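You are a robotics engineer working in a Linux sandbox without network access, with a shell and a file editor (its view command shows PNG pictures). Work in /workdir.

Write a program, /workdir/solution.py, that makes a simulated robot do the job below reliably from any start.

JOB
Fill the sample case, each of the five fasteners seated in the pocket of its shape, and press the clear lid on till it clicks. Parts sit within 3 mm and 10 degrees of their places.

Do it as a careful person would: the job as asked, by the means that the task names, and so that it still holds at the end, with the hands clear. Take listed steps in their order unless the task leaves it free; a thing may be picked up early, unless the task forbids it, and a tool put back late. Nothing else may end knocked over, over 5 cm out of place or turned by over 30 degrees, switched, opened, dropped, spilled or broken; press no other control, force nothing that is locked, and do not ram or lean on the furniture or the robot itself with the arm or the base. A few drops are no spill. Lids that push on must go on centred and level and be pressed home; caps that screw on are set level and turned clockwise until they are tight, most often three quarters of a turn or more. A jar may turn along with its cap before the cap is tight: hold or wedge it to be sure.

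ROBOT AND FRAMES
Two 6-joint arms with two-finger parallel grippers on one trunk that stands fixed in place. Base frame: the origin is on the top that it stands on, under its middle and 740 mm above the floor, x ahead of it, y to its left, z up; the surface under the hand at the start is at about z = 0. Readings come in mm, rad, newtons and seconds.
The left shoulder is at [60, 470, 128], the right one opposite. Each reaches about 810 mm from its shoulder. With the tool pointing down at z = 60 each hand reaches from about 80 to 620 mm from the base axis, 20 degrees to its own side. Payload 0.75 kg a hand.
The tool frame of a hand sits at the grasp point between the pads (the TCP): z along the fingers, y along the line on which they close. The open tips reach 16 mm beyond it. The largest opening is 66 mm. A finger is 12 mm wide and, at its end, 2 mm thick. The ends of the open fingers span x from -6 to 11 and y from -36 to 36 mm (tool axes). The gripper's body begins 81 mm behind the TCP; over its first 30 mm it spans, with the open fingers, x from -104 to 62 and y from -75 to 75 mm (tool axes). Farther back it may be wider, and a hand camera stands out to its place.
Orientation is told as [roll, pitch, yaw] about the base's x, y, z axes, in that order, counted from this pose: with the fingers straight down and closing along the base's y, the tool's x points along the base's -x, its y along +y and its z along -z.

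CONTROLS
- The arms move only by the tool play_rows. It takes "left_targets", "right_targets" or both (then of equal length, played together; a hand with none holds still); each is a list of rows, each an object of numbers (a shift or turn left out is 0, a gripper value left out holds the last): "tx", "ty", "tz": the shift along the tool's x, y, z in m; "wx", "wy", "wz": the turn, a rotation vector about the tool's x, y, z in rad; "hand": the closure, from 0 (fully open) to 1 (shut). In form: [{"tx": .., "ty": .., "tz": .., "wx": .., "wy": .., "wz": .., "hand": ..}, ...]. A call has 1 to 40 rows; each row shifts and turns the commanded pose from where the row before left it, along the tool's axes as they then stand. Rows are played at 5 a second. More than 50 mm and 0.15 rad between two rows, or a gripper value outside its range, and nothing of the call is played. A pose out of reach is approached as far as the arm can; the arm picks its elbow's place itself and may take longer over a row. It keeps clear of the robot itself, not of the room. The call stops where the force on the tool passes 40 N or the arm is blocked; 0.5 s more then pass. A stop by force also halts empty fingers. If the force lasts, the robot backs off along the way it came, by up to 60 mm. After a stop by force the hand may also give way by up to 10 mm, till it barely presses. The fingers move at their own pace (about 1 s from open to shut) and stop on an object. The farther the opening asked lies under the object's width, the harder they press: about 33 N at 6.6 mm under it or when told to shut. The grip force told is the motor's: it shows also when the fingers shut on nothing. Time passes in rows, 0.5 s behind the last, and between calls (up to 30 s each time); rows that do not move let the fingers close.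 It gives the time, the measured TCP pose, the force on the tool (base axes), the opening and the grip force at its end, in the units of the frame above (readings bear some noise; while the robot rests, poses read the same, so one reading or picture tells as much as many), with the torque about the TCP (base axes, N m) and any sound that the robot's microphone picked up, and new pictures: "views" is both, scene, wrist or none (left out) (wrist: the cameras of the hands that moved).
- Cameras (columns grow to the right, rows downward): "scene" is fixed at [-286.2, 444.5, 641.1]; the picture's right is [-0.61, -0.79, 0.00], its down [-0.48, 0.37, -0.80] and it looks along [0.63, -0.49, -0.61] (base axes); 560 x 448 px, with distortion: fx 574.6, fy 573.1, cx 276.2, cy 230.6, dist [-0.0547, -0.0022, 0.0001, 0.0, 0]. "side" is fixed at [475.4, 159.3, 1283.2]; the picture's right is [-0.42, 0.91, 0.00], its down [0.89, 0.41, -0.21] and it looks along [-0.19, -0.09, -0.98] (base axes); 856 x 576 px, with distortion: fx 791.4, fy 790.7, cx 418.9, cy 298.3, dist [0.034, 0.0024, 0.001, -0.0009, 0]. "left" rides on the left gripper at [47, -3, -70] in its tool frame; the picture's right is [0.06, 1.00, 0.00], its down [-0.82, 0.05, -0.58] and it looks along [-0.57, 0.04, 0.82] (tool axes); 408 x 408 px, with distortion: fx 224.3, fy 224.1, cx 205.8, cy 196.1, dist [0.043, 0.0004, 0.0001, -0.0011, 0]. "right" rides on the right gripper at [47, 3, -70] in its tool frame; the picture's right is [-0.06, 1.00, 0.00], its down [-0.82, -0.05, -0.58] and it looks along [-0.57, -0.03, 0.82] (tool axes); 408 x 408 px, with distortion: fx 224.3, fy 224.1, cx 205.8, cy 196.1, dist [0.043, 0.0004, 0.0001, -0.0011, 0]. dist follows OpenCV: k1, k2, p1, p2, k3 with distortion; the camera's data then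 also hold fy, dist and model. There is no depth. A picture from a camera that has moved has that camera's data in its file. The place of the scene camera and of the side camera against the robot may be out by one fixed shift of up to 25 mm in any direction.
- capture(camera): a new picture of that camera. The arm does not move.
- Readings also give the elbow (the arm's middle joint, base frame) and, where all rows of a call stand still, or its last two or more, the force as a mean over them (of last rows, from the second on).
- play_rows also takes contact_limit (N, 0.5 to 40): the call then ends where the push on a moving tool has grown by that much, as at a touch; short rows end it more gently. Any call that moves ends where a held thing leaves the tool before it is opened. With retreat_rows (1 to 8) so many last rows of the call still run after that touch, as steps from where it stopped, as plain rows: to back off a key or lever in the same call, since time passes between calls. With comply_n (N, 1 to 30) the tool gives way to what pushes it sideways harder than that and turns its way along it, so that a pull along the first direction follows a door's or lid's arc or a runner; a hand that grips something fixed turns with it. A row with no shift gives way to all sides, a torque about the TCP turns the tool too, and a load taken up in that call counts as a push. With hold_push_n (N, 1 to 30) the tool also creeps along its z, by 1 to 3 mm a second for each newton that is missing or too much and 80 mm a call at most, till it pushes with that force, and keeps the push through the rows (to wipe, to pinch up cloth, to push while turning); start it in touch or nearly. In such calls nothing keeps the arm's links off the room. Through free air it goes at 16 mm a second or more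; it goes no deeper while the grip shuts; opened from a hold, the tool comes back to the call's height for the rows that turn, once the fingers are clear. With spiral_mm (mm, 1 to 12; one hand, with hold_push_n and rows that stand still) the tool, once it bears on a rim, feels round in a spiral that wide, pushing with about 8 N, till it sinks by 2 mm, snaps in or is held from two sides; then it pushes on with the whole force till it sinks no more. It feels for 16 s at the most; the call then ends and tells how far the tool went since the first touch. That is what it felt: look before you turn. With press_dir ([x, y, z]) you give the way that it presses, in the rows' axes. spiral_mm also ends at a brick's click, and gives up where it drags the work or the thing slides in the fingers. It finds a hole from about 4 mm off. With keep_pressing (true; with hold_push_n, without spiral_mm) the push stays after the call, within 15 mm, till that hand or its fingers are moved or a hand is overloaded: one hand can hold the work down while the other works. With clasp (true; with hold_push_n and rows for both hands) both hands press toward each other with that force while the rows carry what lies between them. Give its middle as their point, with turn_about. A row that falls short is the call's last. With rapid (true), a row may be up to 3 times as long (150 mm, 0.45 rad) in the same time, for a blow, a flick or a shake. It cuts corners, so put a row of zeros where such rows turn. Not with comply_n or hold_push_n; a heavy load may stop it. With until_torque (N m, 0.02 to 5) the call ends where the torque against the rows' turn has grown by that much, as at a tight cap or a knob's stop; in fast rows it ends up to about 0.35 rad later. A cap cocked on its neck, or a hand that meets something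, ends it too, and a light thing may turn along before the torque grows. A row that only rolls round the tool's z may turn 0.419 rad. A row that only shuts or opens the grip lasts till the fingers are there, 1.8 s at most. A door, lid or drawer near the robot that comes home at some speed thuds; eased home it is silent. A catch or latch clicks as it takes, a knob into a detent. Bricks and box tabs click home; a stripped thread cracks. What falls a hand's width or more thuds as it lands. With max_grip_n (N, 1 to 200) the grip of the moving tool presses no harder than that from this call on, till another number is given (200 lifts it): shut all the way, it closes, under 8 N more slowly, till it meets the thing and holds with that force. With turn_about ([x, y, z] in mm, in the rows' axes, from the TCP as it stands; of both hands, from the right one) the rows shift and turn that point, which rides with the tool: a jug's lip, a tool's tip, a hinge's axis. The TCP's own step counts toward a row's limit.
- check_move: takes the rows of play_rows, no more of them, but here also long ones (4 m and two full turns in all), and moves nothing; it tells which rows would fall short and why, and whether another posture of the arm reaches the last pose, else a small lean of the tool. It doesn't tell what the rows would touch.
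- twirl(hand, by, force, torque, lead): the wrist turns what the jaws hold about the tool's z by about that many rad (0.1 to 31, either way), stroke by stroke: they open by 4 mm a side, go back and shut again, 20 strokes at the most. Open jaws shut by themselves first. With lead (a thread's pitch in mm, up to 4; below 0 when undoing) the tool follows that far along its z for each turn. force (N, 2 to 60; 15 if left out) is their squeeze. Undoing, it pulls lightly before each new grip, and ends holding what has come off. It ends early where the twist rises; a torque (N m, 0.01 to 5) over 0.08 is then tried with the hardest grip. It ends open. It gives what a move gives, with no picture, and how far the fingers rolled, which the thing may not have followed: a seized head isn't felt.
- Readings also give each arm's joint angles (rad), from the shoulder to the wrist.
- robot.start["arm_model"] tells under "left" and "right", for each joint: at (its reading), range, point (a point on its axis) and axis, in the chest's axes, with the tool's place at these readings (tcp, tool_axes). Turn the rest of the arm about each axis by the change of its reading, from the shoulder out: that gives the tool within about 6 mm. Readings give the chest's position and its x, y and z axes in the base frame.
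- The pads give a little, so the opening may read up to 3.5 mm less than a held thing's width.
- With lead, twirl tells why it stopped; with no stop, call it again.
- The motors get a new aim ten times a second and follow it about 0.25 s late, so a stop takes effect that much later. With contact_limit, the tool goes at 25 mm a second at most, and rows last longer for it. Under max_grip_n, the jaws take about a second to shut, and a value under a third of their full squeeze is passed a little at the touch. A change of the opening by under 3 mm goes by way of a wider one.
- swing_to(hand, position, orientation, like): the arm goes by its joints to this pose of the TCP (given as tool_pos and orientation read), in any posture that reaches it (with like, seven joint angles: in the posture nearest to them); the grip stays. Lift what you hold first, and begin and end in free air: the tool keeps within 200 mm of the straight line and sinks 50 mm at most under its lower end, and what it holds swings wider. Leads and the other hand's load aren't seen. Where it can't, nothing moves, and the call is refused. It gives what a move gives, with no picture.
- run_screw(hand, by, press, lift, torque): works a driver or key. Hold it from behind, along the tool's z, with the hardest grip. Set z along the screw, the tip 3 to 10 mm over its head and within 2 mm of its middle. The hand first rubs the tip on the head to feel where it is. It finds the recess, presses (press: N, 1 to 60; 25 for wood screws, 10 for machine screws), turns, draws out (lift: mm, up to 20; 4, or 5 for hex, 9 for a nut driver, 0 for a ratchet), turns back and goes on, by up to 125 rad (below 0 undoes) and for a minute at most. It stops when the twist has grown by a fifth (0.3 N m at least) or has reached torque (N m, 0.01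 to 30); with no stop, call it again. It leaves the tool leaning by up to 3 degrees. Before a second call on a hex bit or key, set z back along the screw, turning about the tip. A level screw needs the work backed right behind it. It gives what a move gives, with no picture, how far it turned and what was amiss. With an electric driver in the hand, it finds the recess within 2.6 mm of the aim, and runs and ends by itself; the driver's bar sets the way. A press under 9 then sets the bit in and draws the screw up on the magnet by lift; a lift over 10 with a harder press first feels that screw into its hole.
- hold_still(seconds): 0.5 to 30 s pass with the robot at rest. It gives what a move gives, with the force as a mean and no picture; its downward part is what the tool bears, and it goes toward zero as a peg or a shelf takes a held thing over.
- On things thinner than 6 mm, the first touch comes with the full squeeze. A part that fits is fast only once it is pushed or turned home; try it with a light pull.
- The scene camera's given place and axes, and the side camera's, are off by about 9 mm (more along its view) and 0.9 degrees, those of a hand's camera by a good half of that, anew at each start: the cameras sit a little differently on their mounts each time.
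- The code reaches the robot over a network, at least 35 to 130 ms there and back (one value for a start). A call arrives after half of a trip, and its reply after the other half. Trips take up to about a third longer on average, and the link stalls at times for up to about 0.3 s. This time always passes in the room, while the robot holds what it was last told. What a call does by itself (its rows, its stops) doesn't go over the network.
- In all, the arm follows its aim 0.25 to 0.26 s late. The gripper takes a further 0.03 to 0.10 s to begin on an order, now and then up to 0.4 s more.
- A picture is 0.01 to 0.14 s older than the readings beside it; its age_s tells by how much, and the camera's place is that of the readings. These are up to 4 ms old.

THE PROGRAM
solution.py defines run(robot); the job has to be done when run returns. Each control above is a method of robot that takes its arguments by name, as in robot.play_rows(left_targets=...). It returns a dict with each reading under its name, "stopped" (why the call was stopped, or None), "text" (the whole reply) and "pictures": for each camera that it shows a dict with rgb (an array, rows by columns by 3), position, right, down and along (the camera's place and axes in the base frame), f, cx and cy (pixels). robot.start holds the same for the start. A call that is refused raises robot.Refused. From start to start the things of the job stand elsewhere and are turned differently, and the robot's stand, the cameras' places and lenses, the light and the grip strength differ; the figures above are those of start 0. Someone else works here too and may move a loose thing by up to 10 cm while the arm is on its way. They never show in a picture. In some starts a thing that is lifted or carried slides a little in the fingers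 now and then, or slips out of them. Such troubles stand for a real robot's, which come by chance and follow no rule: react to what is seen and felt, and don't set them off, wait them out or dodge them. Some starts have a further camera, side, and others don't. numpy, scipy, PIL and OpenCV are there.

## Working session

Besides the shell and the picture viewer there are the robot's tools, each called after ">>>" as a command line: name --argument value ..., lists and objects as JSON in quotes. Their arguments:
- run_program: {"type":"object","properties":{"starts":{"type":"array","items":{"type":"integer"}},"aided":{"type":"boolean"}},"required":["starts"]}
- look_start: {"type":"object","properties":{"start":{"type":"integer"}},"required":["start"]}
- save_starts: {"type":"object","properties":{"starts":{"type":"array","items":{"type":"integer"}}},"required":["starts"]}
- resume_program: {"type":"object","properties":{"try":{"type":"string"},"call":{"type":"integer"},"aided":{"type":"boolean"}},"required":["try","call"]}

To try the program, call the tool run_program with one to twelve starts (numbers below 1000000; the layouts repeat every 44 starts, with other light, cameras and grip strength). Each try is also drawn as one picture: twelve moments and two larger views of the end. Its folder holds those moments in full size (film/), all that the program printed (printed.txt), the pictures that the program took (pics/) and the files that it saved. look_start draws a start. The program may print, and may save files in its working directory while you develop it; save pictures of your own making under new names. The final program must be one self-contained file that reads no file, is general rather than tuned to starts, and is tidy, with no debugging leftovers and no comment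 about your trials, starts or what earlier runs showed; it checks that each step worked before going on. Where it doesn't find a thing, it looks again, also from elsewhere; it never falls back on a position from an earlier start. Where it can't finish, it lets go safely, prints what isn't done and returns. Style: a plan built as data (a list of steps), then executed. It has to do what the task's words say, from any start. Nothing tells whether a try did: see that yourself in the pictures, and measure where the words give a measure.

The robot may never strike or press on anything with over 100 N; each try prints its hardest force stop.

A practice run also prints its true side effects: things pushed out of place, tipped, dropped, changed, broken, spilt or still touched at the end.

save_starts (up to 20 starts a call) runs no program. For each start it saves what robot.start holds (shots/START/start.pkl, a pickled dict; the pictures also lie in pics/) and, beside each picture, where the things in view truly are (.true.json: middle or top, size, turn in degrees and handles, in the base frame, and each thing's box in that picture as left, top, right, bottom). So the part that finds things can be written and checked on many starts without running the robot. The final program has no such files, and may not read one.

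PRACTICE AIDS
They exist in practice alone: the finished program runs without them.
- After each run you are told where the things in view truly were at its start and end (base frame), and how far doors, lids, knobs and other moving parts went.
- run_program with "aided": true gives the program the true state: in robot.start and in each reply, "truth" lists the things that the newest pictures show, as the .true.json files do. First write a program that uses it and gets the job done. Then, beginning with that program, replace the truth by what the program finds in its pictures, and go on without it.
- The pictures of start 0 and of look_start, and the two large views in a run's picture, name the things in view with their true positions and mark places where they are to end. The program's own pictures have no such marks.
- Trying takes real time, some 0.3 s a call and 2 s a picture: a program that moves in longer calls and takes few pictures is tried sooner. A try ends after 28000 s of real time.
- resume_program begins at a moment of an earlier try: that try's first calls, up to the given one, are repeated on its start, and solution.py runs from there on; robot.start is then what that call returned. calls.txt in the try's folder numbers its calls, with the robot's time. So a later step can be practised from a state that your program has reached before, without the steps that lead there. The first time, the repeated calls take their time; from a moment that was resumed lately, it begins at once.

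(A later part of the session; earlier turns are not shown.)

View /workdir/view/a.png

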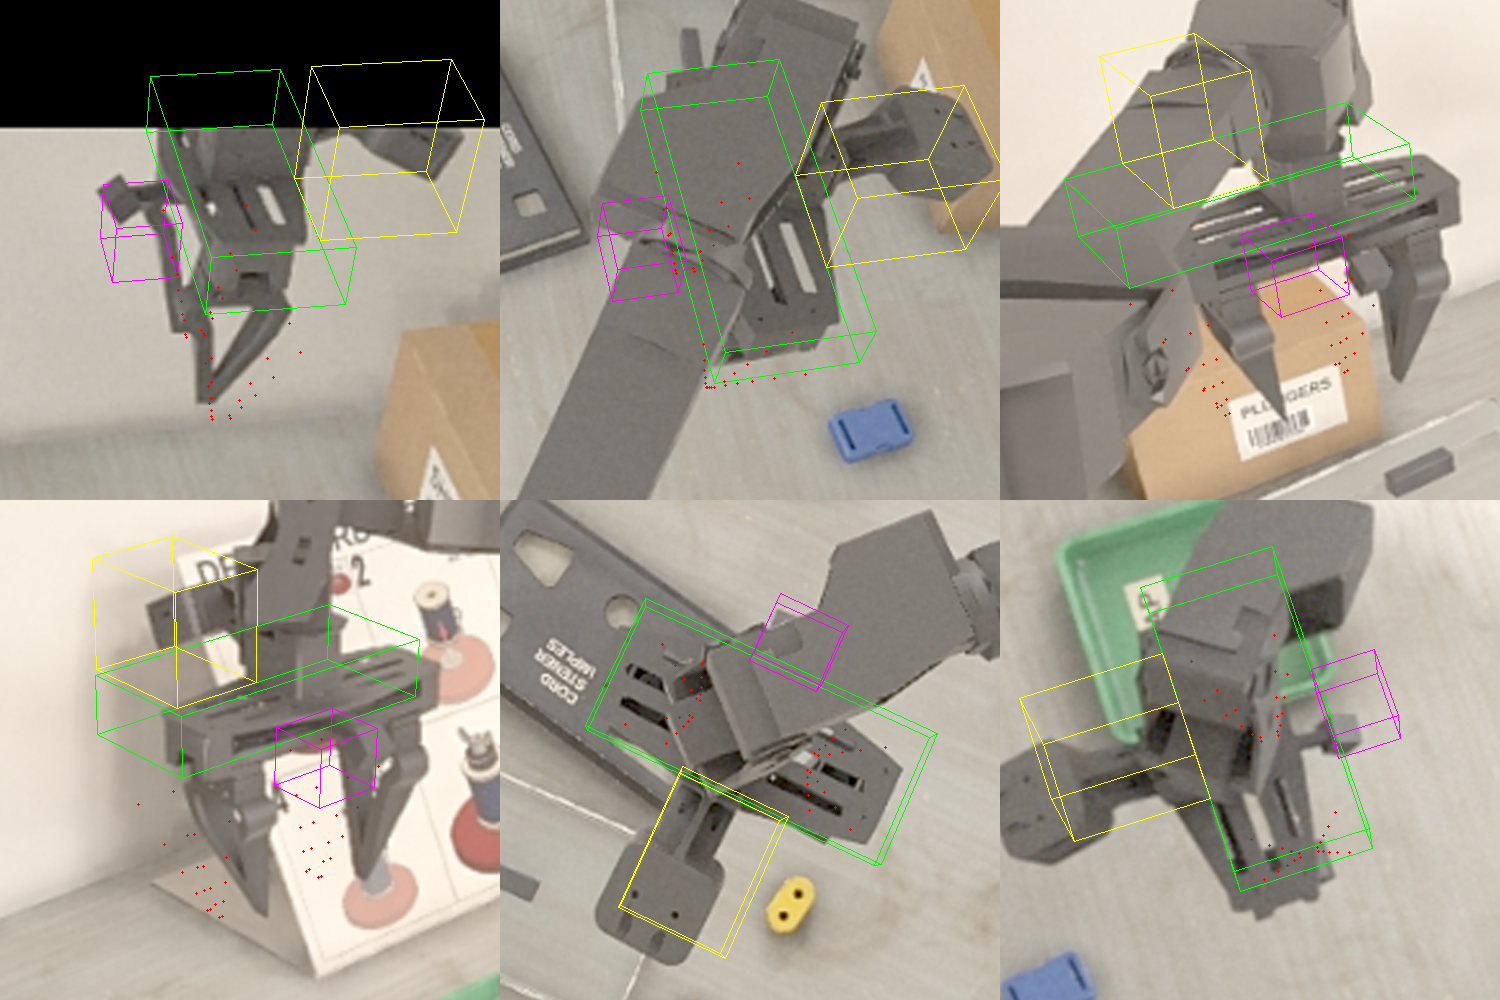

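```bash
cd /workdir; wc -l src/*.py; cat src/a_geom.py src/b_shot.py src/c_fingers.py
```

```text
  133 src/a_geom.py
  131 src/b_shot.py
   59 src/c_fingers.py
  101 src/d_case.py
   95 src/e_parts.py
   41 src/f_lid.py
   13 src/f_solids.py
   66 src/g_kin.py
   65 src/h_world.py
  188 src/i_arm.py
  103 src/j_room.py
   83 src/k_spot.py
  194 src/l_bench.py
   72 src/m_grips.py
   44 src/n_job.py
 1388 total
import numpy as np
import cv2
from scipy import ndimage
from scipy.spatial.transform import Rotation

DEG = np.pi / 180
DOWN = np.diag([-1.0, 1.0, -1.0])
HANDS = ("left", "right")


# ---------------------------------------------------------------- poses (4 x 4 matrices, mm and rad)

def pose(rot=None, pos=None):
    out = np.eye(4)
    if rot is not None:
        out[:3, :3] = rot
    if pos is not None:
        out[:3, 3] = pos
    return out


def shift(x=0.0, y=0.0, z=0.0):
    return pose(None, (x, y, z))


def rotation(vector):
    return cv2.Rodrigues(np.asarray(vector, float))[0]


def turn(x=0.0, y=0.0, z=0.0):
    return pose(rotation((x, y, z)))


def flat(x, y, yaw=0.0, z=0.0):
    return pose(rotation((0, 0, yaw)), (x, y, z))


def inv(T):
    return pose(T[:3, :3].T, -T[:3, :3].T @ T[:3, 3])


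def from_vector(v):
    """Pose from three shifts and a rotation vector."""
    return pose(rotation(v[3:]), v[:3])


def to_vector(T):
    return np.r_[T[:3, 3], Rotation.from_matrix(T[:3, :3]).as_rotvec()]


def apply(T, points):
    return np.asarray(points, float) @ T[:3, :3].T + T[:3, 3]


def adjoint(T):
    """Carries a small motion (shift, turn) from the frame T into its parent frame."""
    x, y, z = T[:3, 3]
    out = np.zeros((6, 6))
    out[:3, :3] = out[3:, 3:] = T[:3, :3]
    out[:3, 3:] = np.array([[0, -z, y], [z, 0, -x], [-y, x, 0]]) @ T[:3, :3]
    return out


def spread(shifts, turns, frame=None):
    """Covariance of a small motion, from standard deviations (mm, degrees) along the axes of a frame."""
    cov = np.diag(np.r_[np.broadcast_to(shifts, 3), np.broadcast_to(turns, 3) * DEG] ** 2)
    return cov if frame is None else adjoint(frame) @ cov @ adjoint(frame).T


def yaw_of(T):
    return np.arctan2(T[1, 0] - T[0, 1], T[0, 0] + T[1, 1])


def tilt_of(T):
    return np.arccos(np.clip(T[2, 2], -1, 1))


def wrap(angle, period=2 * np.pi):
    return (angle + period / 2) % period - period / 2


def unit(v):
    return v / np.maximum(np.linalg.norm(v, axis=-1, keepdims=True), 1e-9)


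def at_height(xy, z):
    xy = np.asarray(xy, float)
    return np.concatenate([xy, np.broadcast_to(z, xy.shape[:-1])[..., None]], -1)


# ---------------------------------------------------------------- convex outlines (anticlockwise)

def oblong(a, b, cut):
    return np.array([(a, cut - b), (a, b - cut), (a - cut, b), (cut - a, b),
                     (-a, b - cut), (-a, cut - b), (cut - a, -b), (a - cut, -b)], float)


def disc(r, n=24):
    t = np.arange(n) * 2 * np.pi / n
    return r * np.c_[np.cos(t), np.sin(t)]


def stadium(a, b):
    t = np.linspace(-np.pi / 2, np.pi / 2, 9)
    half = np.c_[a - b + b * np.cos(t), b * np.sin(t)]
    return np.r_[half, -half]


def wedge(a, wide, narrow, cut, nick):
    slope = (wide - narrow) / (2 * a)
    half = np.array([(a, narrow - nick), (a - nick, narrow + nick * slope), (cut - a, wide - cut * slope), (-a, wide - cut)])
    return np.r_[half, half[::-1] * (1, -1)]


def outside(outline, xy):
    """About how far points lie outside a convex outline; below zero inside it."""
    along = unit(np.roll(outline, -1, 0) - outline)
    normal = np.c_[along[:, 1], -along[:, 0]]
    return (np.asarray(xy)[..., :2] @ normal.T - (outline * normal).sum(1)).max(-1)


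def along_outline(outline, spacing, shortest=0.0):
    """Points round an outline, and its direction at each."""
    points, directions = [], []
    for a, b in zip(outline, np.roll(outline, -1, 0)):
        length = np.linalg.norm(b - a)
        if length > shortest:
            n = max(1, int(length / spacing))
            points.append(a + (b - a) * ((np.arange(n) + 0.5) / n)[:, None])
            directions.append(np.tile((b - a) / length, (n, 1)))
    return np.concatenate(points), np.concatenate(directions)


# ---------------------------------------------------------------- pictures

class Shot:
    """One picture with its lens, the pose of its camera and the pixels that the fingers hide."""

    def __init__(self, picture):
        self.rgb = np.asarray(picture["rgb"], np.float32)
        self.grey = self.rgb.mean(2)
        self.size = np.array(self.grey.shape[::-1])
        self.focal = np.array([picture["f"], picture.get("fy", picture["f"])], float)
        self.centre = np.array([picture["cx"], picture["cy"]], float)
        self.dist = np.array(picture.get("dist", np.zeros(5)), float)
        axes = np.array([picture["right"], picture["down"], picture["along"]], float).T
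        self.pose = pose(Rotation.from_matrix(axes).as_matrix(), picture["position"])
        self.hidden = np.zeros(self.grey.shape, bool)

    def project(self, points):
        """Pixels of points in the camera's frame."""
        xy = np.clip(points[..., :2] / np.maximum(points[..., 2:], 1e-3), -2.0, 2.0)
        x, y = xy[..., 0], xy[..., 1]
        k1, k2, p1, p2, k3 = self.dist
        r2 = np.minimum(x * x + y * y, 2.5)
        gain = 1 + r2 * (k1 + r2 * (k2 + r2 * k3))
        bent = np.stack([x * gain + 2 * p1 * x * y + p2 * (r2 + 2 * x * x),
                         y * gain + p1 * (r2 + 2 * y * y) + 2 * p2 * x * y], -1)
        return bent * self.focal + self.centre

    def rays(self, pixels):
        """Directions in the camera's frame, with a depth of one."""
        bent = (np.asarray(pixels, float).reshape(-1, 1, 2) - self.centre) / self.focal
        return at_height(cv2.undistortPoints(bent, np.eye(3), self.dist)[:, 0], 1.0)

    def on_plane(self, pixels, z):
        """Where the rays of pixels meet the level z of the base frame."""
        rays = self.rays(pixels) @ self.pose[:3, :3].T
        eye = self.pose[:3, 3]
        return eye + rays * ((z - eye[2]) / np.minimum(rays[:, 2:], -0.05))

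    def shows(self, pixels, margin=1.0):
        inside = ((pixels >= margin) & (pixels <= self.size - 1 - margin)).all(-1)
        index = np.clip(np.rint(pixels), 0, self.size - 1).astype(int)
        return inside & ~self.hidden[index[..., 1], index[..., 0]]

    def top_view(self, image, frame, half, step):
        """The image redrawn on the plane z = 0 of a frame (rows along its y), and where that is known."""
        x, y = np.meshgrid(*(np.arange(-h, h + step / 2, step) for h in half))
        pixels = self.project(apply(inv(self.pose) @ frame, at_height(np.stack([x, y], -1), 0.0)))
        return sample(image, pixels), self.shows(pixels)


def sample(image, pixels):
    if pixels.size == 0:
        return np.zeros(pixels.shape[:-1] + image.shape[2:], np.float32)
    pixels = pixels.astype(np.float32)
    return cv2.remap(image, pixels[..., 0], pixels[..., 1], cv2.INTER_LINEAR, borderMode=cv2.BORDER_REPLICATE)


def profiles(image, pixels, normals, steps):
    """The image across an edge at each pixel, smoothed along the edge."""
    across = pixels[:, None] + steps[None, :, None] * normals[:, None]
    side = (normals[:, ::-1] * (1, -1))[:, None]
    return sum(sample(image, across + k * side) for k in (-1, 0, 1)) / 3


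def peaks(score, steps, reach):
    """Place and height of each row's peak; of two peaks the one nearer the middle is favoured."""
    top = np.zeros(score.shape, bool)
    top[:, 1:-1] = (score[:, 1:-1] >= score[:, :-2]) & (score[:, 1:-1] > score[:, 2:])
    top &= np.abs(steps) <= reach
    best = np.where(top, score * (1 - 0.5 * (steps / reach) ** 2), -np.inf).argmax(1).clip(1, len(steps) - 2)
    rows = np.arange(len(score))
    a, b, c = score[rows, best - 1], score[rows, best], score[rows, best + 1]
    nudge = 0.5 * (a - c) / np.minimum(a - 2 * b + c, -1e-6)
    return steps[best] + np.clip(nudge, -1, 1) * (steps[1] - steps[0]), np.where(top[rows, best], b, 0.0)


def find_steps(image, pixels, normals, reach, least):
    """Offsets along the normals at which the image rises most, and whether it rises enough."""
    steps = np.arange(-reach - 2, reach + 2.01, 0.25)
    slope = 4 * ndimage.gaussian_filter1d(profiles(image, pixels, normals, steps), 2.5, axis=1, order=1)
    offset, height = peaks(slope, steps, reach)
    return offset, height > least


def image_normals(shot, T, points, directions, outward):
    """Pixels of edge points, and the edges' normals in the picture, on the side of the outward vectors."""
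    pixels = shot.project(apply(T, points))
    along = unit(shot.project(apply(T, points + 0.1 * directions)) - pixels)
    normals = along[:, ::-1] * (1, -1)
    side = ((shot.project(apply(T, points + 0.1 * outward)) - pixels) * normals).sum(1)
    return pixels, normals * np.where(side < 0, -1, 1)[:, None]


class Fit:
    """A fitted pose, with its covariance (in its own frame) and how many edge points bear it out."""

    def __init__(self, T, cov, good, sought):
        self.T, self.cov, self.good = T, cov, good
        self.share = good / max(sought, 1)


def fit_pose(views, guess, cov, reaches, start=None, noise=1.0):
    """Fits a model's pose to edges, against a guess with a covariance.

    A view is (shot, the guess's parent frame as seen from the camera, match), where
    match(shot, T, reach) gives model points, their edges' normals, the pixels found and which were found.
    """
    T = guess if start is None else start
    prior = np.linalg.inv(cov)
    info, good, sought = prior, 0, 0
    for reach in reaches:
        found = [(shot, frame, *match(shot, frame @ T, reach)) for shot, frame, match in views]
        sought = sum(len(item[5]) for item in found)
        scale = max(0.35 * reach, 0.5)
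        for _ in range(3):
            rows, errors = [], []
            for shot, frame, points, normals, pixels, ok in found:
                points, normals, seen_from = points[ok], normals[ok], frame @ T
                here = shot.project(apply(seen_from, points))
                slopes = np.stack([((shot.project(apply(seen_from, points + 0.01 * axis)) - here) * normals).sum(1)
                                   for axis in np.eye(3)], 1) / 0.01
                rows.append(np.c_[slopes, np.cross(points, slopes)])
                errors.append(((pixels[ok] - here) * normals).sum(1))
            rows, errors = np.concatenate(rows), np.concatenate(errors)
            weights = 1 / (1 + (errors / scale) ** 2) ** 2 / (noise * max(1.0, scale)) ** 2
            info = prior + rows.T @ (rows * weights[:, None])
            T = T @ from_vector(np.linalg.solve(info, rows.T @ (weights * errors) - prior @ to_vector(inv(guess) @ T)))
            good = int((np.abs(errors) < 0.8).sum())
    return Fit(T, np.linalg.inv(info), good, sought)


# ---------------------------------------------------------------- the fingers as their camera sees them

TIP_Z = 16.0
PAD_X = 3.8
# The outline of a finger: where each edge starts (y from the pad), its way, its outer side and its length.
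FINGER_EDGES = (((-1.1, -0.1, TIP_Z), (1.0, 0.0, 0.0), (0.0, -1.0, 0.0), 9.5),
                ((-1.1, -0.1, TIP_Z), (-0.367, 0.103, -1.0), (-0.3, -1.0, 0.0), 48.0),
                ((8.7, 2.2, TIP_Z), (0.202, 0.429, -1.0), (1.0, 0.0, 0.4), 34.0))


def finger_edges(opening):
    points, directions, outward = [], [], []
    for side in (-1, 1):
        mirror = np.array([1, side, 1])
        for start, way, out, length in FINGER_EDGES:
            steps = np.arange(1.5, length - 1, 1.2)[:, None]
            points.append((np.add(start, (0, opening / 2, 0)) + steps * way) * mirror)
            directions.append(np.tile(unit(mirror * way), (len(steps), 1)))
            outward.append(np.tile(mirror * out, (len(steps), 1)))
    return [np.concatenate(v) for v in (points, directions, outward)]


def finger_mask(shot, tool, opening, margin=3):
    """The pixels that the fingers hide; tool is the tool's pose in the camera's frame."""
    mask = np.zeros(shot.grey.shape, np.uint8)
    _, (inner, inner_way, _, _), (outer, outer_way, _, _) = FINGER_EDGES
    steps = np.linspace(0, 62, 12)[:, None]
    border = np.r_[(outer + 0.62 * steps * outer_way)[::-1], [(8.8, -0.1, TIP_Z)], inner + steps * inner_way]
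    for side in (-1, 1):
        pixels = shot.project(apply(tool, (border + (0, opening / 2, 0)) * (1, side, 1)))
        far = shot.centre[0] + side * 2000
        pixels = np.r_[pixels, [(pixels[-1, 0], 2000), (far, 2000), (far, pixels[0, 1])]]
        cv2.fillPoly(mask, [np.rint(pixels).astype(np.int32)], 1)
    return cv2.dilate(mask, cv2.getStructuringElement(cv2.MORPH_ELLIPSE, (2 * margin + 1,) * 2)) > 0


def calibrate_mount(looks, given):
    """The tool's pose in the camera's frame, from pictures of the fingers: (shot, opening) pairs."""
    shifts = np.stack(np.meshgrid(*[np.arange(-20, 20.1, 1.5)] * 3), -1).reshape(-1, 3)
    score, views = 0, []
    for shot, opening in looks:
        points, directions, outward = finger_edges(opening)
        near = np.flatnonzero(points[:, 2] > -10)[::2]
        _, normals = image_normals(shot, given, points[near], directions[near], outward[near])
        pixels = shot.project(apply(given, points[near] + shifts[:, None]))
        light = np.log(cv2.GaussianBlur(shot.grey, (0, 0), 1.5) + 10)
        score = score + np.minimum(sample(light, pixels + 2.5 * normals) - sample(light, pixels - 2.5 * normals), 0.5).mean(1)

        def match(shot, T, reach, edges=(points, directions, outward)):
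            pixels, normals = image_normals(shot, T, *edges)
            seen = shot.shows(pixels, reach + 2)
            offset, ok = find_steps(shot.grey, pixels[seen], normals[seen], reach, 4.0)
            return edges[0][seen], normals[seen], pixels[seen] + offset[:, None] * normals[seen], ok

        views.append((shot, np.eye(4), match))
    cov = spread((3.5, 3.5, 6.5), 0.4, inv(given))
    return fit_pose(views, given, cov, (8, 6, 4, 3, 2), given @ shift(*shifts[score.argmax()]), noise=0.6)
```

```bash
cd /workdir; cat src/d_case.py src/e_parts.py src/f_lid.py src/f_solids.py
```

```text
# ---------------------------------------------------------------- the sample case (origin: middle of its underside)

PLATE_TOP, POCKET_FLOOR, BAND_TOP, CASE_TOP = 9.7, 15.2, 17.1, 21.0
PLATE = oblong(99.4, 58.2, 2.0)
BLOCK = oblong(92.8, 51.85, 2.0)
POCKETS = {
    "buckle": ((-62.0, 26.0), oblong(25.5, 16.45, 3.6)),
    "cube": ((62.0, 26.0), oblong(9.95, 9.95, 2.1)),
    "two-hole": ((-62.0, -26.0), stadium(18.4, 10.45)),
    "ball": ((0.0, -26.0), disc(10.1)),
    "wheel": ((62.0, -26.0), wedge(17.5, 15.15, 6.95, 3.4, 2.0)),
}
PRINT_MIDDLE, PRINT_HALF = (3.0, 26.0), (27.0, 16.0)


def case_edges(eye, pockets, rim=True):
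    """The case's edges that show from the eye: points, directions, and vectors to their brighter side."""
    edges = []

    def add(xy, along, z, bright, keep):
        edges.append([v[keep] for v in (at_height(xy, z), at_height(along, 0.0), np.broadcast_to(bright, (len(xy), 3)))])

    def sighted(xy, z, level):
        return eye[:2] + (xy - eye[:2]) * (level - eye[2]) / (z - eye[2])

    for name in pockets:
        outline = POCKETS[name][1] + POCKETS[name][0]
        xy, along = along_outline(outline, 2.0)
        inward = at_height(along[:, ::-1] * (-1, 1), 0.0)
        wall_shows = ((eye[:2] - xy) * inward[:, :2]).sum(1) > 0
        add(xy, along, BAND_TOP, inward, wall_shows & (outside(outline, sighted(xy, BAND_TOP, CASE_TOP)) < -0.3))
        add(xy, along, CASE_TOP, inward, ~wall_shows & (outside(outline, sighted(xy, CASE_TOP, BAND_TOP)) < -0.3))
    if rim:
        xy, along = along_outline(BLOCK, 4.0, 5.0)
        out = at_height(along[:, ::-1] * (1, -1), 0.0)
        facing = ((eye[:2] - xy) * out[:, :2]).sum(1) / (eye[2] - BAND_TOP)
        add(xy, along, CASE_TOP, out, (facing < 0) & (outside(PLATE, sighted(xy, CASE_TOP, PLATE_TOP)) > 1.0))
        add(xy, along, BAND_TOP, (0, 0, -1), facing > 0.3)
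        add(xy, along, PLATE_TOP, (0, 0, 1), facing > 0.3)
        xy, along = along_outline(PLATE, 4.0, 5.0)
        out = at_height(along[:, ::-1] * (1, -1), 0.0)
        facing = ((eye[:2] - xy) * out[:, :2]).sum(1) > 0
        add(xy, along, PLATE_TOP, out, ~facing & (outside(BLOCK, sighted(xy, PLATE_TOP, CASE_TOP)) > 1.0))
    return [np.concatenate(v) for v in zip(*edges)] if edges else [np.zeros((0, 3))] * 3


def case_matcher(pockets, rim=True, covered=None):
    """Matches the case's edges; covered marks pixels where other things are in the way."""

    def match(shot, T, reach):
        points, directions, bright = case_edges(inv(T)[:3, 3], pockets, rim)
        pixels, normals = image_normals(shot, T, points, directions, bright)
        seen = shot.shows(pixels + reach * normals, 2) & shot.shows(pixels - reach * normals, 2)
        if covered is not None:
            index = np.clip(np.rint(pixels), 0, shot.size - 1).astype(int)
            seen &= ~covered[index[:, 1], index[:, 0]]
        points, pixels, normals = points[seen], pixels[seen], normals[seen]
        offset, ok = find_steps(shot.grey, pixels, normals, reach, 4.0)
        return points, normals, pixels + offset[:, None] * normals, ok

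    return match


def brightness(shot, around):
    """From -1 for things as dark as the case to +1 for the table around a pose and for the fasteners."""
    value = shot.rgb.max(2)
    view, known = shot.top_view(value, around, (170, 130), 8.0)
    level = np.percentile(view[known], 80) if known.sum() > 20 else np.median(value)
    return np.tanh((np.log(value + 1) - np.log(0.62 * level + 1)) / 0.15).astype(np.float32)


def search_case(shot, around, half, yaws, step=2.0):
    """The pose on the table near a given one that looks most like the case, and its score up to 1."""
    x, y = np.meshgrid(np.arange(-112, 112.1, step), np.arange(-72, 72.1, step))
    xy = np.stack([x, y], -1)
    pattern = np.where(outside(BLOCK, xy) < 0, -1.0, np.where(outside(PLATE, xy) > 3, 1.0, 0.0))
    pattern[(np.abs(xy - PRINT_MIDDLE) < PRINT_HALF).all(-1)] = 0
    for middle, outline in POCKETS.values():
        pattern[outside(outline + middle, xy) < 0] = 3.0
    pattern = pattern.astype(np.float32)
    image, best = brightness(shot, around), (-np.inf, None)
    half = np.ceil(np.divide(half, step)) * step
    for yaw in yaws:
        frame = around @ turn(z=yaw)
        view, known = shot.top_view(image, frame @ shift(z=CASE_TOP - 1), half + (112, 72), step)
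        score = cv2.matchTemplate(view * known, pattern, cv2.TM_CCORR) / np.abs(pattern).sum()
        row, column = np.unravel_index(score.argmax(), score.shape)
        if score.max() > best[0]:
            best = score.max(), frame @ shift(column * step - half[0], row * step - half[1])
    return best[1], best[0]


def fit_case(shot, guess, cov, start, pockets, covered):
    """Fits the case's pose in the camera's frame: on all edges, from the start and as led by the pockets alone."""
    camera, starts = np.eye(4), [start]
    if len(pockets) > 1:
        starts.append(fit_pose([(shot, camera, case_matcher(pockets, False, covered))], guess, cov, (8, 6, 4), start).T)
    views = [(shot, camera, case_matcher(pockets, True, covered))]
    return max((fit_pose(views, guess, cov, (5, 3, 2), start) for start in starts), key=lambda fit: fit.good)


# ---------------------------------------------------------------- the fasteners (origin: middle of the underside)

def inset(outline, by):
    along = unit(np.roll(outline, -1, 0) - outline)
    after = along[:, ::-1] * (-1, 1)
    before = np.roll(after, 1, 0)
    return outline + by * (before + after) / (1 + (before * after).sum(1, keepdims=True))


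def prism(outline, low, high, under, over):
    """The corners of an outline drawn up from low to high, with a chamfer under and over it."""
    layers = ((low, under), (low + under, 0.0), (high - over, 0.0), (high, over))
    return np.concatenate([at_height(inset(outline, by), z) for z, by in layers])


def globe(radius, middle, low, high):
    heights = middle + radius * np.sin(np.linspace(*np.arcsin((np.array([low, high]) - middle) / radius), 12))
    return np.concatenate([at_height(disc(np.sqrt(radius ** 2 - (z - middle) ** 2), 36), z) for z in heights])


class Part:
    """A fastener: its hue, its convex pieces, and the angle by which it repeats."""

    def __init__(self, colour, pieces, period, notch=0.0):
        self.colour, self.pieces, self.period, self.notch = np.array(colour, float), pieces, period, notch
        self.corners = np.concatenate(pieces)
        self.size = np.ptp(self.corners, axis=0)

    def above(self, level):
        """What shows of it when it is sunk that deep."""
        return Part(self.colour, [np.maximum(piece, (-99, -99, level)) for piece in self.pieces], self.period, self.notch)


PARTS = {
    "buckle": Part((48, 74, 150), [prism(oblong(24.9, 15.92, 3.0), 0, 13.0, 1.3, 0.7)], np.pi, 8.5),
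    "cube": Part((215, 105, 45), [prism(oblong(9.48, 9.48, 1.6), 0, 16.9, 1.4, 1.0),
                                  prism(oblong(5.2, 5.2, 1.5), 16.0, 21.3, 0.0, 0.4)], np.pi / 2),
    "two-hole": Part((205, 165, 40), [prism(stadium(17.9, 9.95), 0, 14.0, 1.6, 1.0)], np.pi),
    "ball": Part((175, 58, 56), [globe(9.48, 9.0, 0.0, 17.3), prism(disc(4.7), 16.0, 21.5, 0.0, 0.4)], 0.0),
    "wheel": Part((68, 126, 81), [prism(wedge(16.7, 14.35, 6.3, 3.1, 1.65), 0, 14.3, 1.4, 0.1)], 2 * np.pi),
}
SUNK = {name: part.above(CASE_TOP - POCKET_FLOOR) for name, part in PARTS.items()}


def balanced(shot, around):
    """The picture with the table near a pose as neutral grey of brightness one."""
    view, known = shot.top_view(shot.rgb, around, (200, 200), 10.0)
    table = view[known] if known.sum() > 40 else shot.rgb[~shot.hidden]
    table = table[table.min(1) >= np.percentile(table.min(1), 60)]
    return shot.rgb / np.maximum(np.median(table, axis=0), 1.0).astype(np.float32)


def tint(image, colour):
    """How much of a colour each pixel of a balanced picture holds; grey, light or dark, holds none."""
    return image @ unit(colour - colour.mean()).astype(np.float32)


def silhouette(part, shot, T, spacing=1.5):
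    """Points on a part's outline as the camera sees it, with their pixels and the outward normals there."""
    hulls = []
    for piece in part.pieces:
        pixels = shot.project(apply(T, piece))
        index = cv2.convexHull(pixels.astype(np.float32), returnPoints=False)[:, 0]
        hulls.append((piece[index], pixels[index]))
    found = []
    for corners, pixels in hulls:
        sides = np.roll(pixels, -1, 0) - pixels
        ends = np.r_[0, np.cumsum(np.linalg.norm(sides, axis=1))]
        places = np.arange(0, ends[-1], spacing)
        side = np.searchsorted(ends, places, "right") - 1
        share = ((places - ends[side]) / np.diff(ends)[side])[:, None]
        points = corners[side] + share * (np.roll(corners, -1, 0) - corners)[side]
        seen = shot.project(apply(T, points))
        keep = np.abs(points[:, 0]) >= part.notch * (np.abs(points[:, 1]) > 10)
        for _, other in hulls:
            if other is not pixels:
                keep &= outside(other, seen) > 1.0
        found.append((points[keep], seen[keep], (unit(sides)[side, ::-1] * (1, -1))[keep]))
    return [np.concatenate(v) for v in zip(*found)]


def part_matcher(part, image):
    colour = -100 * tint(image, part.colour)

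    def match(shot, T, reach):
        points, pixels, normals = silhouette(part, shot, T)
        seen = shot.shows(pixels, 2) & shot.shows(pixels + 2 * normals, 2)
        points, pixels, normals = points[seen], pixels[seen], normals[seen]
        offset, ok = find_steps(colour, pixels, normals, reach, 2.5)
        found = pixels + offset[:, None] * normals
        return points, normals, found, ok & shot.shows(found)

    return match


# ---------------------------------------------------------------- the lid (origin: middle of its lower rim)

LID = oblong(96.8, 55.4, 2.0)
LID_TOP, HANDLE_TOP, RIM = 35.2, 50.7, 2.5
HANDLE = Part((60, 60, 60), [prism(oblong(23.8, 6.83, 1.3), LID_TOP, HANDLE_TOP, 0.3, 1.9)], np.pi)
RIM_LEVELS = (4.9, 33.2)


def find_lines(image, pixels, normals, widths, reach, least):
    """Offsets along the normals of bright lines of about these widths, and whether they stand out enough."""
    steps = np.arange(-reach - 1, reach + 1.01, 0.25)
    apart = normals * np.maximum(0.5 * widths + 1.2, 2.0)[:, None]
    near = normals * (0.22 * widths)[:, None]
    line = (profiles(image, pixels + near, normals, steps) + profiles(image, pixels - near, normals, steps)) / 2
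    beside = np.maximum(profiles(image, pixels + apart, normals, steps), profiles(image, pixels - apart, normals, steps))
    offset, height = peaks(ndimage.gaussian_filter1d(line - beside, 2.0, axis=1), steps, reach)
    return offset, height > least


def lid_matcher(shot, covered=None):
    light = 100 * np.log(shot.grey + 10)

    def match(shot, T, reach):
        points, pixels, normals = silhouette(HANDLE, shot, T)
        offset, ok = find_steps(shot.grey, pixels, normals, reach, 4.0)
        found = [(points, normals, pixels, offset, ok)]
        xy, along = along_outline(LID, 4.0, 5.0)
        out = at_height(along[:, ::-1] * (1, -1), 0.0)
        lines = [(at_height(xy, z), *image_normals(shot, T, at_height(xy, z), at_height(along, 0.0), out)) for z in RIM_LEVELS]
        gap = np.abs(((lines[0][1] - lines[1][1]) * lines[1][2]).sum(1))
        for points, pixels, normals in lines:
            widths = 1.2 * RIM * shot.focal[0] / np.maximum(apply(T, points)[:, 2], 30.0)
            offset, ok = find_lines(light, pixels, normals, widths, reach, 3.0)
            found.append([v[gap > widths + 3] for v in (points, normals, pixels, offset, ok)])
        points, normals, pixels, offset, ok = (np.concatenate(v) for v in zip(*found))
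        seen = shot.shows(pixels + 4 * normals, 2) & shot.shows(pixels - 4 * normals, 2)
        return points[seen], normals[seen], (pixels + offset[:, None] * normals)[seen], ok[seen]

    return match


# ---------------------------------------------------------------- all things as obstacles and as loads

def footprint(part):
    return cv2.convexHull(part.corners[:, :2].astype(np.float32))[:, 0].astype(float)


SOLIDS = {name: [(footprint(part), part.size[2])] for name, part in PARTS.items()}
SOLIDS["case"] = [(PLATE, CASE_TOP)]
SOLIDS["lid"] = [(LID, LID_TOP), (footprint(HANDLE), HANDLE_TOP)]
HULLS = {name: np.concatenate([at_height(along_outline(solids[0][0], 25.0)[0], z) for z in (0.0, solids[0][1])])
         for name, solids in SOLIDS.items()}
```

```bash
cd /workdir; cat src/g_kin.py src/h_world.py src/i_arm.py
```

```text
# ---------------------------------------------------------------- the arms' kinematics

JOINTS = [0, 1, 3, 4, 5, 6]


def tool_reading(reply, hand):
    return pose(Rotation.from_euler("xyz", reply[hand + "_orientation"]).as_matrix() @ DOWN, reply[hand + "_tool_pos"])


class Chain:
    """Waist, shoulder, elbow and a wrist whose three axes meet, laid out with all joints at zero."""

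    def __init__(self, start, hand):
        model = start["arm_model"][hand]
        self.limits = np.array(model["range"])[JOINTS]
        self.axes = unit(np.array(model["axis"])[JOINTS])
        self.points = np.array(model["point"])[JOINTS] + np.subtract(start[hand + "_tool_pos"], model["tcp"])
        self.tool = tool_reading(start, hand)
        frames = self.frames(-np.array(model["at"])[JOINTS])
        self.axes = np.array([f[:3, :3] @ a for f, a in zip(frames, self.axes)])
        self.points = np.array([apply(f, p) for f, p in zip(frames, self.points)])
        self.tool = frames[-1] @ self.tool
        self.shoulder = self.points[1]
        self.wrist_in_tool = apply(inv(self.tool), self.points[4])

    def frames(self, q):
        out, T = [], np.eye(4)
        for axis, point, angle in zip(self.axes, self.points, q):
            rot = rotation(axis * angle)
            T = T @ pose(rot, point - rot @ point)
            out.append(T)
        return out

    def forward(self, q):
        return self.frames(q)[-1] @ self.tool

    def jacobian(self, q):
        """The tool's shift and turn (base axes) for a turn of each joint."""
        frames = self.frames(q)
        axes = np.array([f[:3, :3] @ a for f, a in zip(frames, self.axes)])
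        points = np.array([apply(f, p) for f, p in zip(frames, self.points)])
        return np.r_[np.cross(axes, (frames[-1] @ self.tool)[:3, 3] - points).T, axes.T]

    def inverse(self, T):
        """The joints for a tool pose, elbow up and wrist bent down; None where the arm is too short."""
        upper, fore = self.points[2] - self.shoulder, self.points[4] - self.points[2]
        reach = apply(T, self.wrist_in_tool) - self.shoulder
        a, b, c = np.linalg.norm([upper, fore, reach], axis=1)
        if not abs(a - b) + 1 < c < a + b - 0.01:
            return None
        rise = np.arcsin(reach[2] / c)
        upper_rise = rise + np.arccos((a * a + c * c - b * b) / (2 * a * c))
        fore_rise = rise - np.arccos((b * b + c * c - a * a) / (2 * b * c))
        ahead = np.cross(self.axes[1], (0, 0, 1))
        q = np.zeros(6)
        q[0] = self.axes[0, 2] * wrap(np.arctan2(reach[1], reach[0]) - np.arctan2(ahead[1], ahead[0]))
        q[1] = np.arctan2(upper[2], upper @ ahead) - upper_rise
        q[2] = wrap(np.arctan2(fore[2], fore @ ahead) - fore_rise - q[1])
        basis = np.array([self.axes[3], self.axes[4], np.cross(self.axes[3], self.axes[4])])
        m = basis @ self.frames(q[:3])[-1][:3, :3].T @ T[:3, :3] @ self.tool[:3, :3].T @ basis.T
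        q[3] = np.arctan2(m[1, 0], -m[2, 0])
        q[4] = np.arccos(np.clip(m[0, 0], -1, 1))
        q[5] = np.arctan2(m[0, 1], m[0, 2]) * np.sign(self.axes[5] @ self.axes[3])
        return q


# ---------------------------------------------------------------- where the hands and the things truly are

class World:
    """A Kalman filter over what each arm's readings are out by, and over the poses of the things on the table.

    An arm's errors are an offset of each joint, a small motion of its tool and one of its foot.
    """

    def __init__(self, chains, things):
        self.chains = chains
        self.slots = {hand: slice(18 * i, 18 * i + 18) for i, hand in enumerate(HANDS)}
        self.slots.update({name: slice(36 + 6 * i, 42 + 6 * i) for i, name in enumerate(things)})
        arm = np.r_[np.array([1.0, 0.5, 0.5, 2.5, 1.5, 2.0]) * DEG, 0.5, 0.3, 0.7, np.full(3, 0.2 * DEG),
                    1.0, 1.0, 2.0, np.full(3, 0.15 * DEG)]
        self.errors = {hand: np.zeros(18) for hand in HANDS}
        self.cov = np.diag(np.r_[arm, arm, np.ones(6 * len(things))] ** 2)
        self.poses = {}

    def true_tool(self, hand, joints, errors=None):
        errors = self.errors[hand] if errors is None else errors
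        chain = self.chains[hand]
        foot = shift(*chain.shoulder) @ from_vector(errors[12:]) @ shift(*-chain.shoulder)
        return foot @ chain.forward(joints + errors[:6]) @ from_vector(errors[6:12])

    def joints_for(self, hand, tool):
        """The joint readings at which the tool truly has this pose."""
        errors, chain = self.errors[hand], self.chains[hand]
        foot = shift(*chain.shoulder) @ from_vector(errors[12:]) @ shift(*-chain.shoulder)
        joints = chain.inverse(inv(foot) @ tool @ inv(from_vector(errors[6:12])))
        return None if joints is None else joints - errors[:6]

    def put(self, name, T, slide=15.0, twist=10.0):
        """Sets a thing down at a pose, with so much doubt (mm, degrees); off the table it may also lie aslant."""
        slot, (rise, tilt) = self.slots[name], (0.2, 0.1) if T[2, 3] < 5 else (2.5, 6.0)
        self.poses[name] = T
        self.cov[slot, :] = self.cov[:, slot] = 0
        self.cov[slot, slot] = spread((slide, slide, rise), (tilt, tilt, twist))

    def loosen(self, name, slide, twist):
        """Allows for a thing having been nudged."""
        self.cov[self.slots[name], self.slots[name]] += spread((slide, slide, 0.0), (0.0, 0.0, twist))

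    def expect(self, name, hand, joints, mount):
        """The thing's pose as the hand's camera should see it, its covariance, and how it hangs on the state."""
        def seen(errors):
            return mount @ inv(self.true_tool(hand, joints, errors)) @ self.poses[name]

        guess = seen(self.errors[hand])
        slopes = np.zeros((6, len(self.cov)))
        slopes[:, self.slots[name]] = np.eye(6)
        slopes[:, self.slots[hand]] = np.array([to_vector(inv(guess) @ seen(self.errors[hand] + step)) / 1e-5
                                                for step in 1e-5 * np.eye(18)]).T
        return guess, slopes @ self.cov @ slopes.T + spread(0.3, 0.12, inv(guess)), slopes

    def learn(self, expected, fit):
        guess, cov, slopes = expected
        gain = self.cov @ slopes.T @ np.linalg.inv(cov)
        change = gain @ to_vector(inv(guess) @ fit.T)
        self.cov = self.cov - gain @ (cov - fit.cov) @ gain.T
        for hand in HANDS:
            self.errors[hand] = self.errors[hand] + change[self.slots[hand]]
        for name, T in self.poses.items():
            self.poses[name] = T @ from_vector(change[self.slots[name]])


# ---------------------------------------------------------------- moving an arm

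FULL_OPENING = 66.0
BORNE = 9.0


class Trouble(Exception):
    """A step didn't come off."""


def between(A, B, share):
    """The pose so far along the straight way from A to B."""
    step = to_vector(inv(A) @ B)
    return A @ from_vector(share * step)


class Arm:
    """One arm, its camera, and what it holds.

    Its joints stick: each follows its aim only once that has crossed a dead band.
    """

    def __init__(self, robot, hand, world):
        self.robot, self.hand, self.world, self.chain = robot, hand, world, world.chains[hand]
        self.read(robot.start)
        self.aim, self.taken_up = self.joints, np.zeros(6)
        self.first_shot = Shot(robot.start["pictures"][hand])
        self.mount = inv(self.first_shot.pose) @ tool_reading(robot.start, hand)
        self.calibrated = False
        self.load = self.load_pose = None

    def read(self, reply):
        self.reply = reply
        self.opening, self.force = reply[self.hand + "_opening"], np.array(reply[self.hand + "_ft_force"])
        self.joints = self.chain.inverse(tool_reading(reply, self.hand))

    @property
    def tool(self):
        return self.world.true_tool(self.hand, self.joints)

    def radius(self, T):
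        return np.linalg.norm(T[:2, 3] - self.chain.shoulder[:2])

    def solve(self, tool):
        return self.world.joints_for(self.hand, tool)

    def dead_band(self):
        """Half of each joint's dead band; the shoulder's grows with the weight that it bears."""
        return np.array([2.5, 2.0 + 0.018 * self.radius(self.chain.forward(self.joints)), 7.0, 3.5, 4.0, 3.5]) / 1000

    def line(self, start, end):
        """Joints along the straight way between two tool poses; None where it leaves the arm's reach."""
        count = 2 + int(np.linalg.norm(end[:3, 3] - start[:3, 3]) / 15)
        path = [self.solve(between(start, end, share)) for share in np.linspace(0, 1, count)]
        return None if any(q is None for q in path) else np.array(path)

    def paced(self, path, pace):
        """Aims along a path, so spaced that the tool goes at most pace mm in a row."""
        fine = np.concatenate([np.linspace(a, b, 4, endpoint=False) for a, b in zip(path, path[1:])] + [path[-1:]])
        poses = [self.chain.forward(q) for q in fine]
        steps = np.array([to_vector(inv(a) @ b) for a, b in zip(poses, poses[1:])])
        turns = np.maximum(np.linalg.norm(steps[:, 3:], axis=1), np.abs(np.diff(fine, axis=0)).max(1))
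        effort = np.r_[0, np.cumsum(np.maximum(np.linalg.norm(steps[:, :3], axis=1) / pace, turns / 0.135) + 1e-9)]
        marks = np.linspace(0, effort[-1], int(np.ceil(effort[-1])) + 1)[1:]
        return np.array([np.interp(marks, effort, column) for column in fine.T]).T

    def rows(self, aims):
        poses = [self.chain.forward(q) for q in [self.aim, *aims]]
        steps = [to_vector(inv(a) @ b) / (1000, 1000, 1000, 1, 1, 1) for a, b in zip(poses, poses[1:])]
        return [dict(zip(("tx", "ty", "tz", "wx", "wy", "wz"), step.tolist())) for step in steps]

    def send(self, aims, opening=None, **options):
        """Plays joint aims, one a row; tells why the arm was stopped, if it was."""
        for first in range(0, len(aims), 40):
            rows = self.rows(aims[first:first + 40])
            if opening is not None:
                rows[0]["hand"] = float(np.clip(1 - opening / FULL_OPENING, 0, 1))
            band = self.dead_band()
            for aim in aims[first:first + 40]:
                self.aim, self.taken_up = aim, np.clip(self.taken_up + aim - self.aim, -band, band)
            self.read(self.robot.play_rows(**{self.hand + "_targets": rows}, **options))
            if self.reply["stopped"] or np.abs(self.aim - self.joints).max() > 0.15:
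                self.aim, self.taken_up = self.joints, np.zeros(6)
            if self.reply["stopped"]:
                return self.reply["stopped"]
        return None

    def allows(self, path, opening):
        """Whether the robot finds a path in reach and clear of itself."""
        rows = self.rows(path[np.unique(np.linspace(1, len(path) - 1, 30).astype(int))])
        rows[0]["hand"] = 1 - opening / FULL_OPENING
        try:
            return "fall short" not in self.robot.check_move(**{self.hand + "_targets": rows})["text"]
        except self.robot.Refused:
            return False

    def follow(self, path, pace, opening=None):
        """Goes along a path of joints through free air."""
        band = self.dead_band()
        aims = self.paced(np.r_[[self.aim], path[1:] - (0, 0.5 * band[1], 0, 0, 0, 0)], pace)
        stopped = self.send(aims, opening)
        if stopped:
            raise Trouble(stopped)

    def glide(self, goal, pace=8.0, opening=None, **options):
        """Goes straight from where the tool is to a pose, taking up each joint's dead band first."""
        path = self.line(self.tool, goal)
        if path is None:
            raise Trouble("the pose is out of reach")
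        change = path[-1] - path[0]
        slack = np.where(np.abs(change) > 0.0008, np.sign(change) * self.dead_band() - self.taken_up, 0.0)
        path = path - path[0] + self.aim + slack
        return self.send(self.paced(path, pace), opening, **options)

    def miss(self, goal, point):
        """How far a point of the hand is from where it would be at a pose, and the hand's turn about the vertical."""
        return np.r_[apply(self.tool, point) - apply(goal, point), yaw_of(self.tool @ inv(goal))]

    def slopes(self, point):
        """The shift of a point of the hand, and the hand's turn, for a turn of each joint."""
        slopes = self.chain.jacobian(self.joints + self.world.errors[self.hand][:6])
        slopes[:3] += np.cross(slopes[3:].T, self.tool[:3, :3] @ point).T
        return slopes

    def step(self, change, rows=1):
        stopped = self.send([self.aim + change * (row + 1) / rows for row in range(rows)])
        if stopped:
            raise Trouble(stopped)

    def sink(self, point, drop):
        self.step(np.linalg.solve(self.slopes(point), (0, 0, -drop, 0, 0, 0)), int(np.ceil(abs(drop) / 1.5)))

    def lower(self, goal, point):
        """Goes straight down in short steps to the height of a pose, or till something bears the hand."""
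        for _ in range(16):
            height = self.miss(goal, point)[2]
            if height < 0.6 or self.force[2] > BORNE:
                return
            self.sink(point, np.clip(0.6 * height, 0.8, 6.0))

    def trim(self, goal, point, beside, twist):
        """A step of the wrist, whose joints stick least, toward the plumb line of a pose. False if none was needed."""
        miss, slopes = self.miss(goal, point)[[0, 1, 3]], self.slopes(point)[[0, 1, 5], 3:]
        change = -np.linalg.solve(slopes, miss)
        astray = np.r_[np.abs(change[:2]) * np.linalg.norm(slopes[:2, :2], axis=0) > beside, abs(miss[2]) > twist]
        if astray.any():
            way = np.sign(change)
            slack = np.maximum(0.4 * self.dead_band()[3:] - way * self.taken_up[3:], 0)
            self.step(np.r_[0, 0, 0, np.where(astray, np.clip(0.65 * change, -0.012, 0.012) + way * slack, 0)])
        return astray.any()

    def ease_in(self, goal, point, free_above, beside, twist):
        """Sinks to the height of a pose, or till borne; above a height it sinks only while it is on the plumb line."""
        trims = 0
        for _ in range(45):
            height = self.miss(goal, point)[2]
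            if height < 0.3 or self.force[2] > BORNE:
                return
            if height > free_above and self.trim(goal, point, beside * (1 + 0.1 * trims), twist * (1 + 0.1 * trims)):
                trims += 1
            else:
                self.sink(point, 1.2)
                trims //= 2

    def move(self, goal, pace=12.0, opening=None):
        stopped = self.glide(goal, pace, opening)
        if stopped:
            raise Trouble(stopped)

    def set_fingers(self, opening):
        self.send([self.aim] * 2, opening)
        for _ in range(3):
            before = self.opening
            self.send([self.aim])
            if abs(self.opening - before) < 0.3:
                break

    def look(self):
        self.send([self.aim], views="wrist")
        shot = Shot(self.reply["pictures"][self.hand])
        if not self.calibrated:
            first = self.first_shot, self.robot.start[self.hand + "_opening"]
            self.mount, self.calibrated = calibrate_mount([first, (shot, self.opening)], self.mount).T, True
        shot.joints, shot.pose = self.joints, self.tool @ inv(self.mount)
        shot.hidden = finger_mask(shot, self.mount, self.opening)
        return shot
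```

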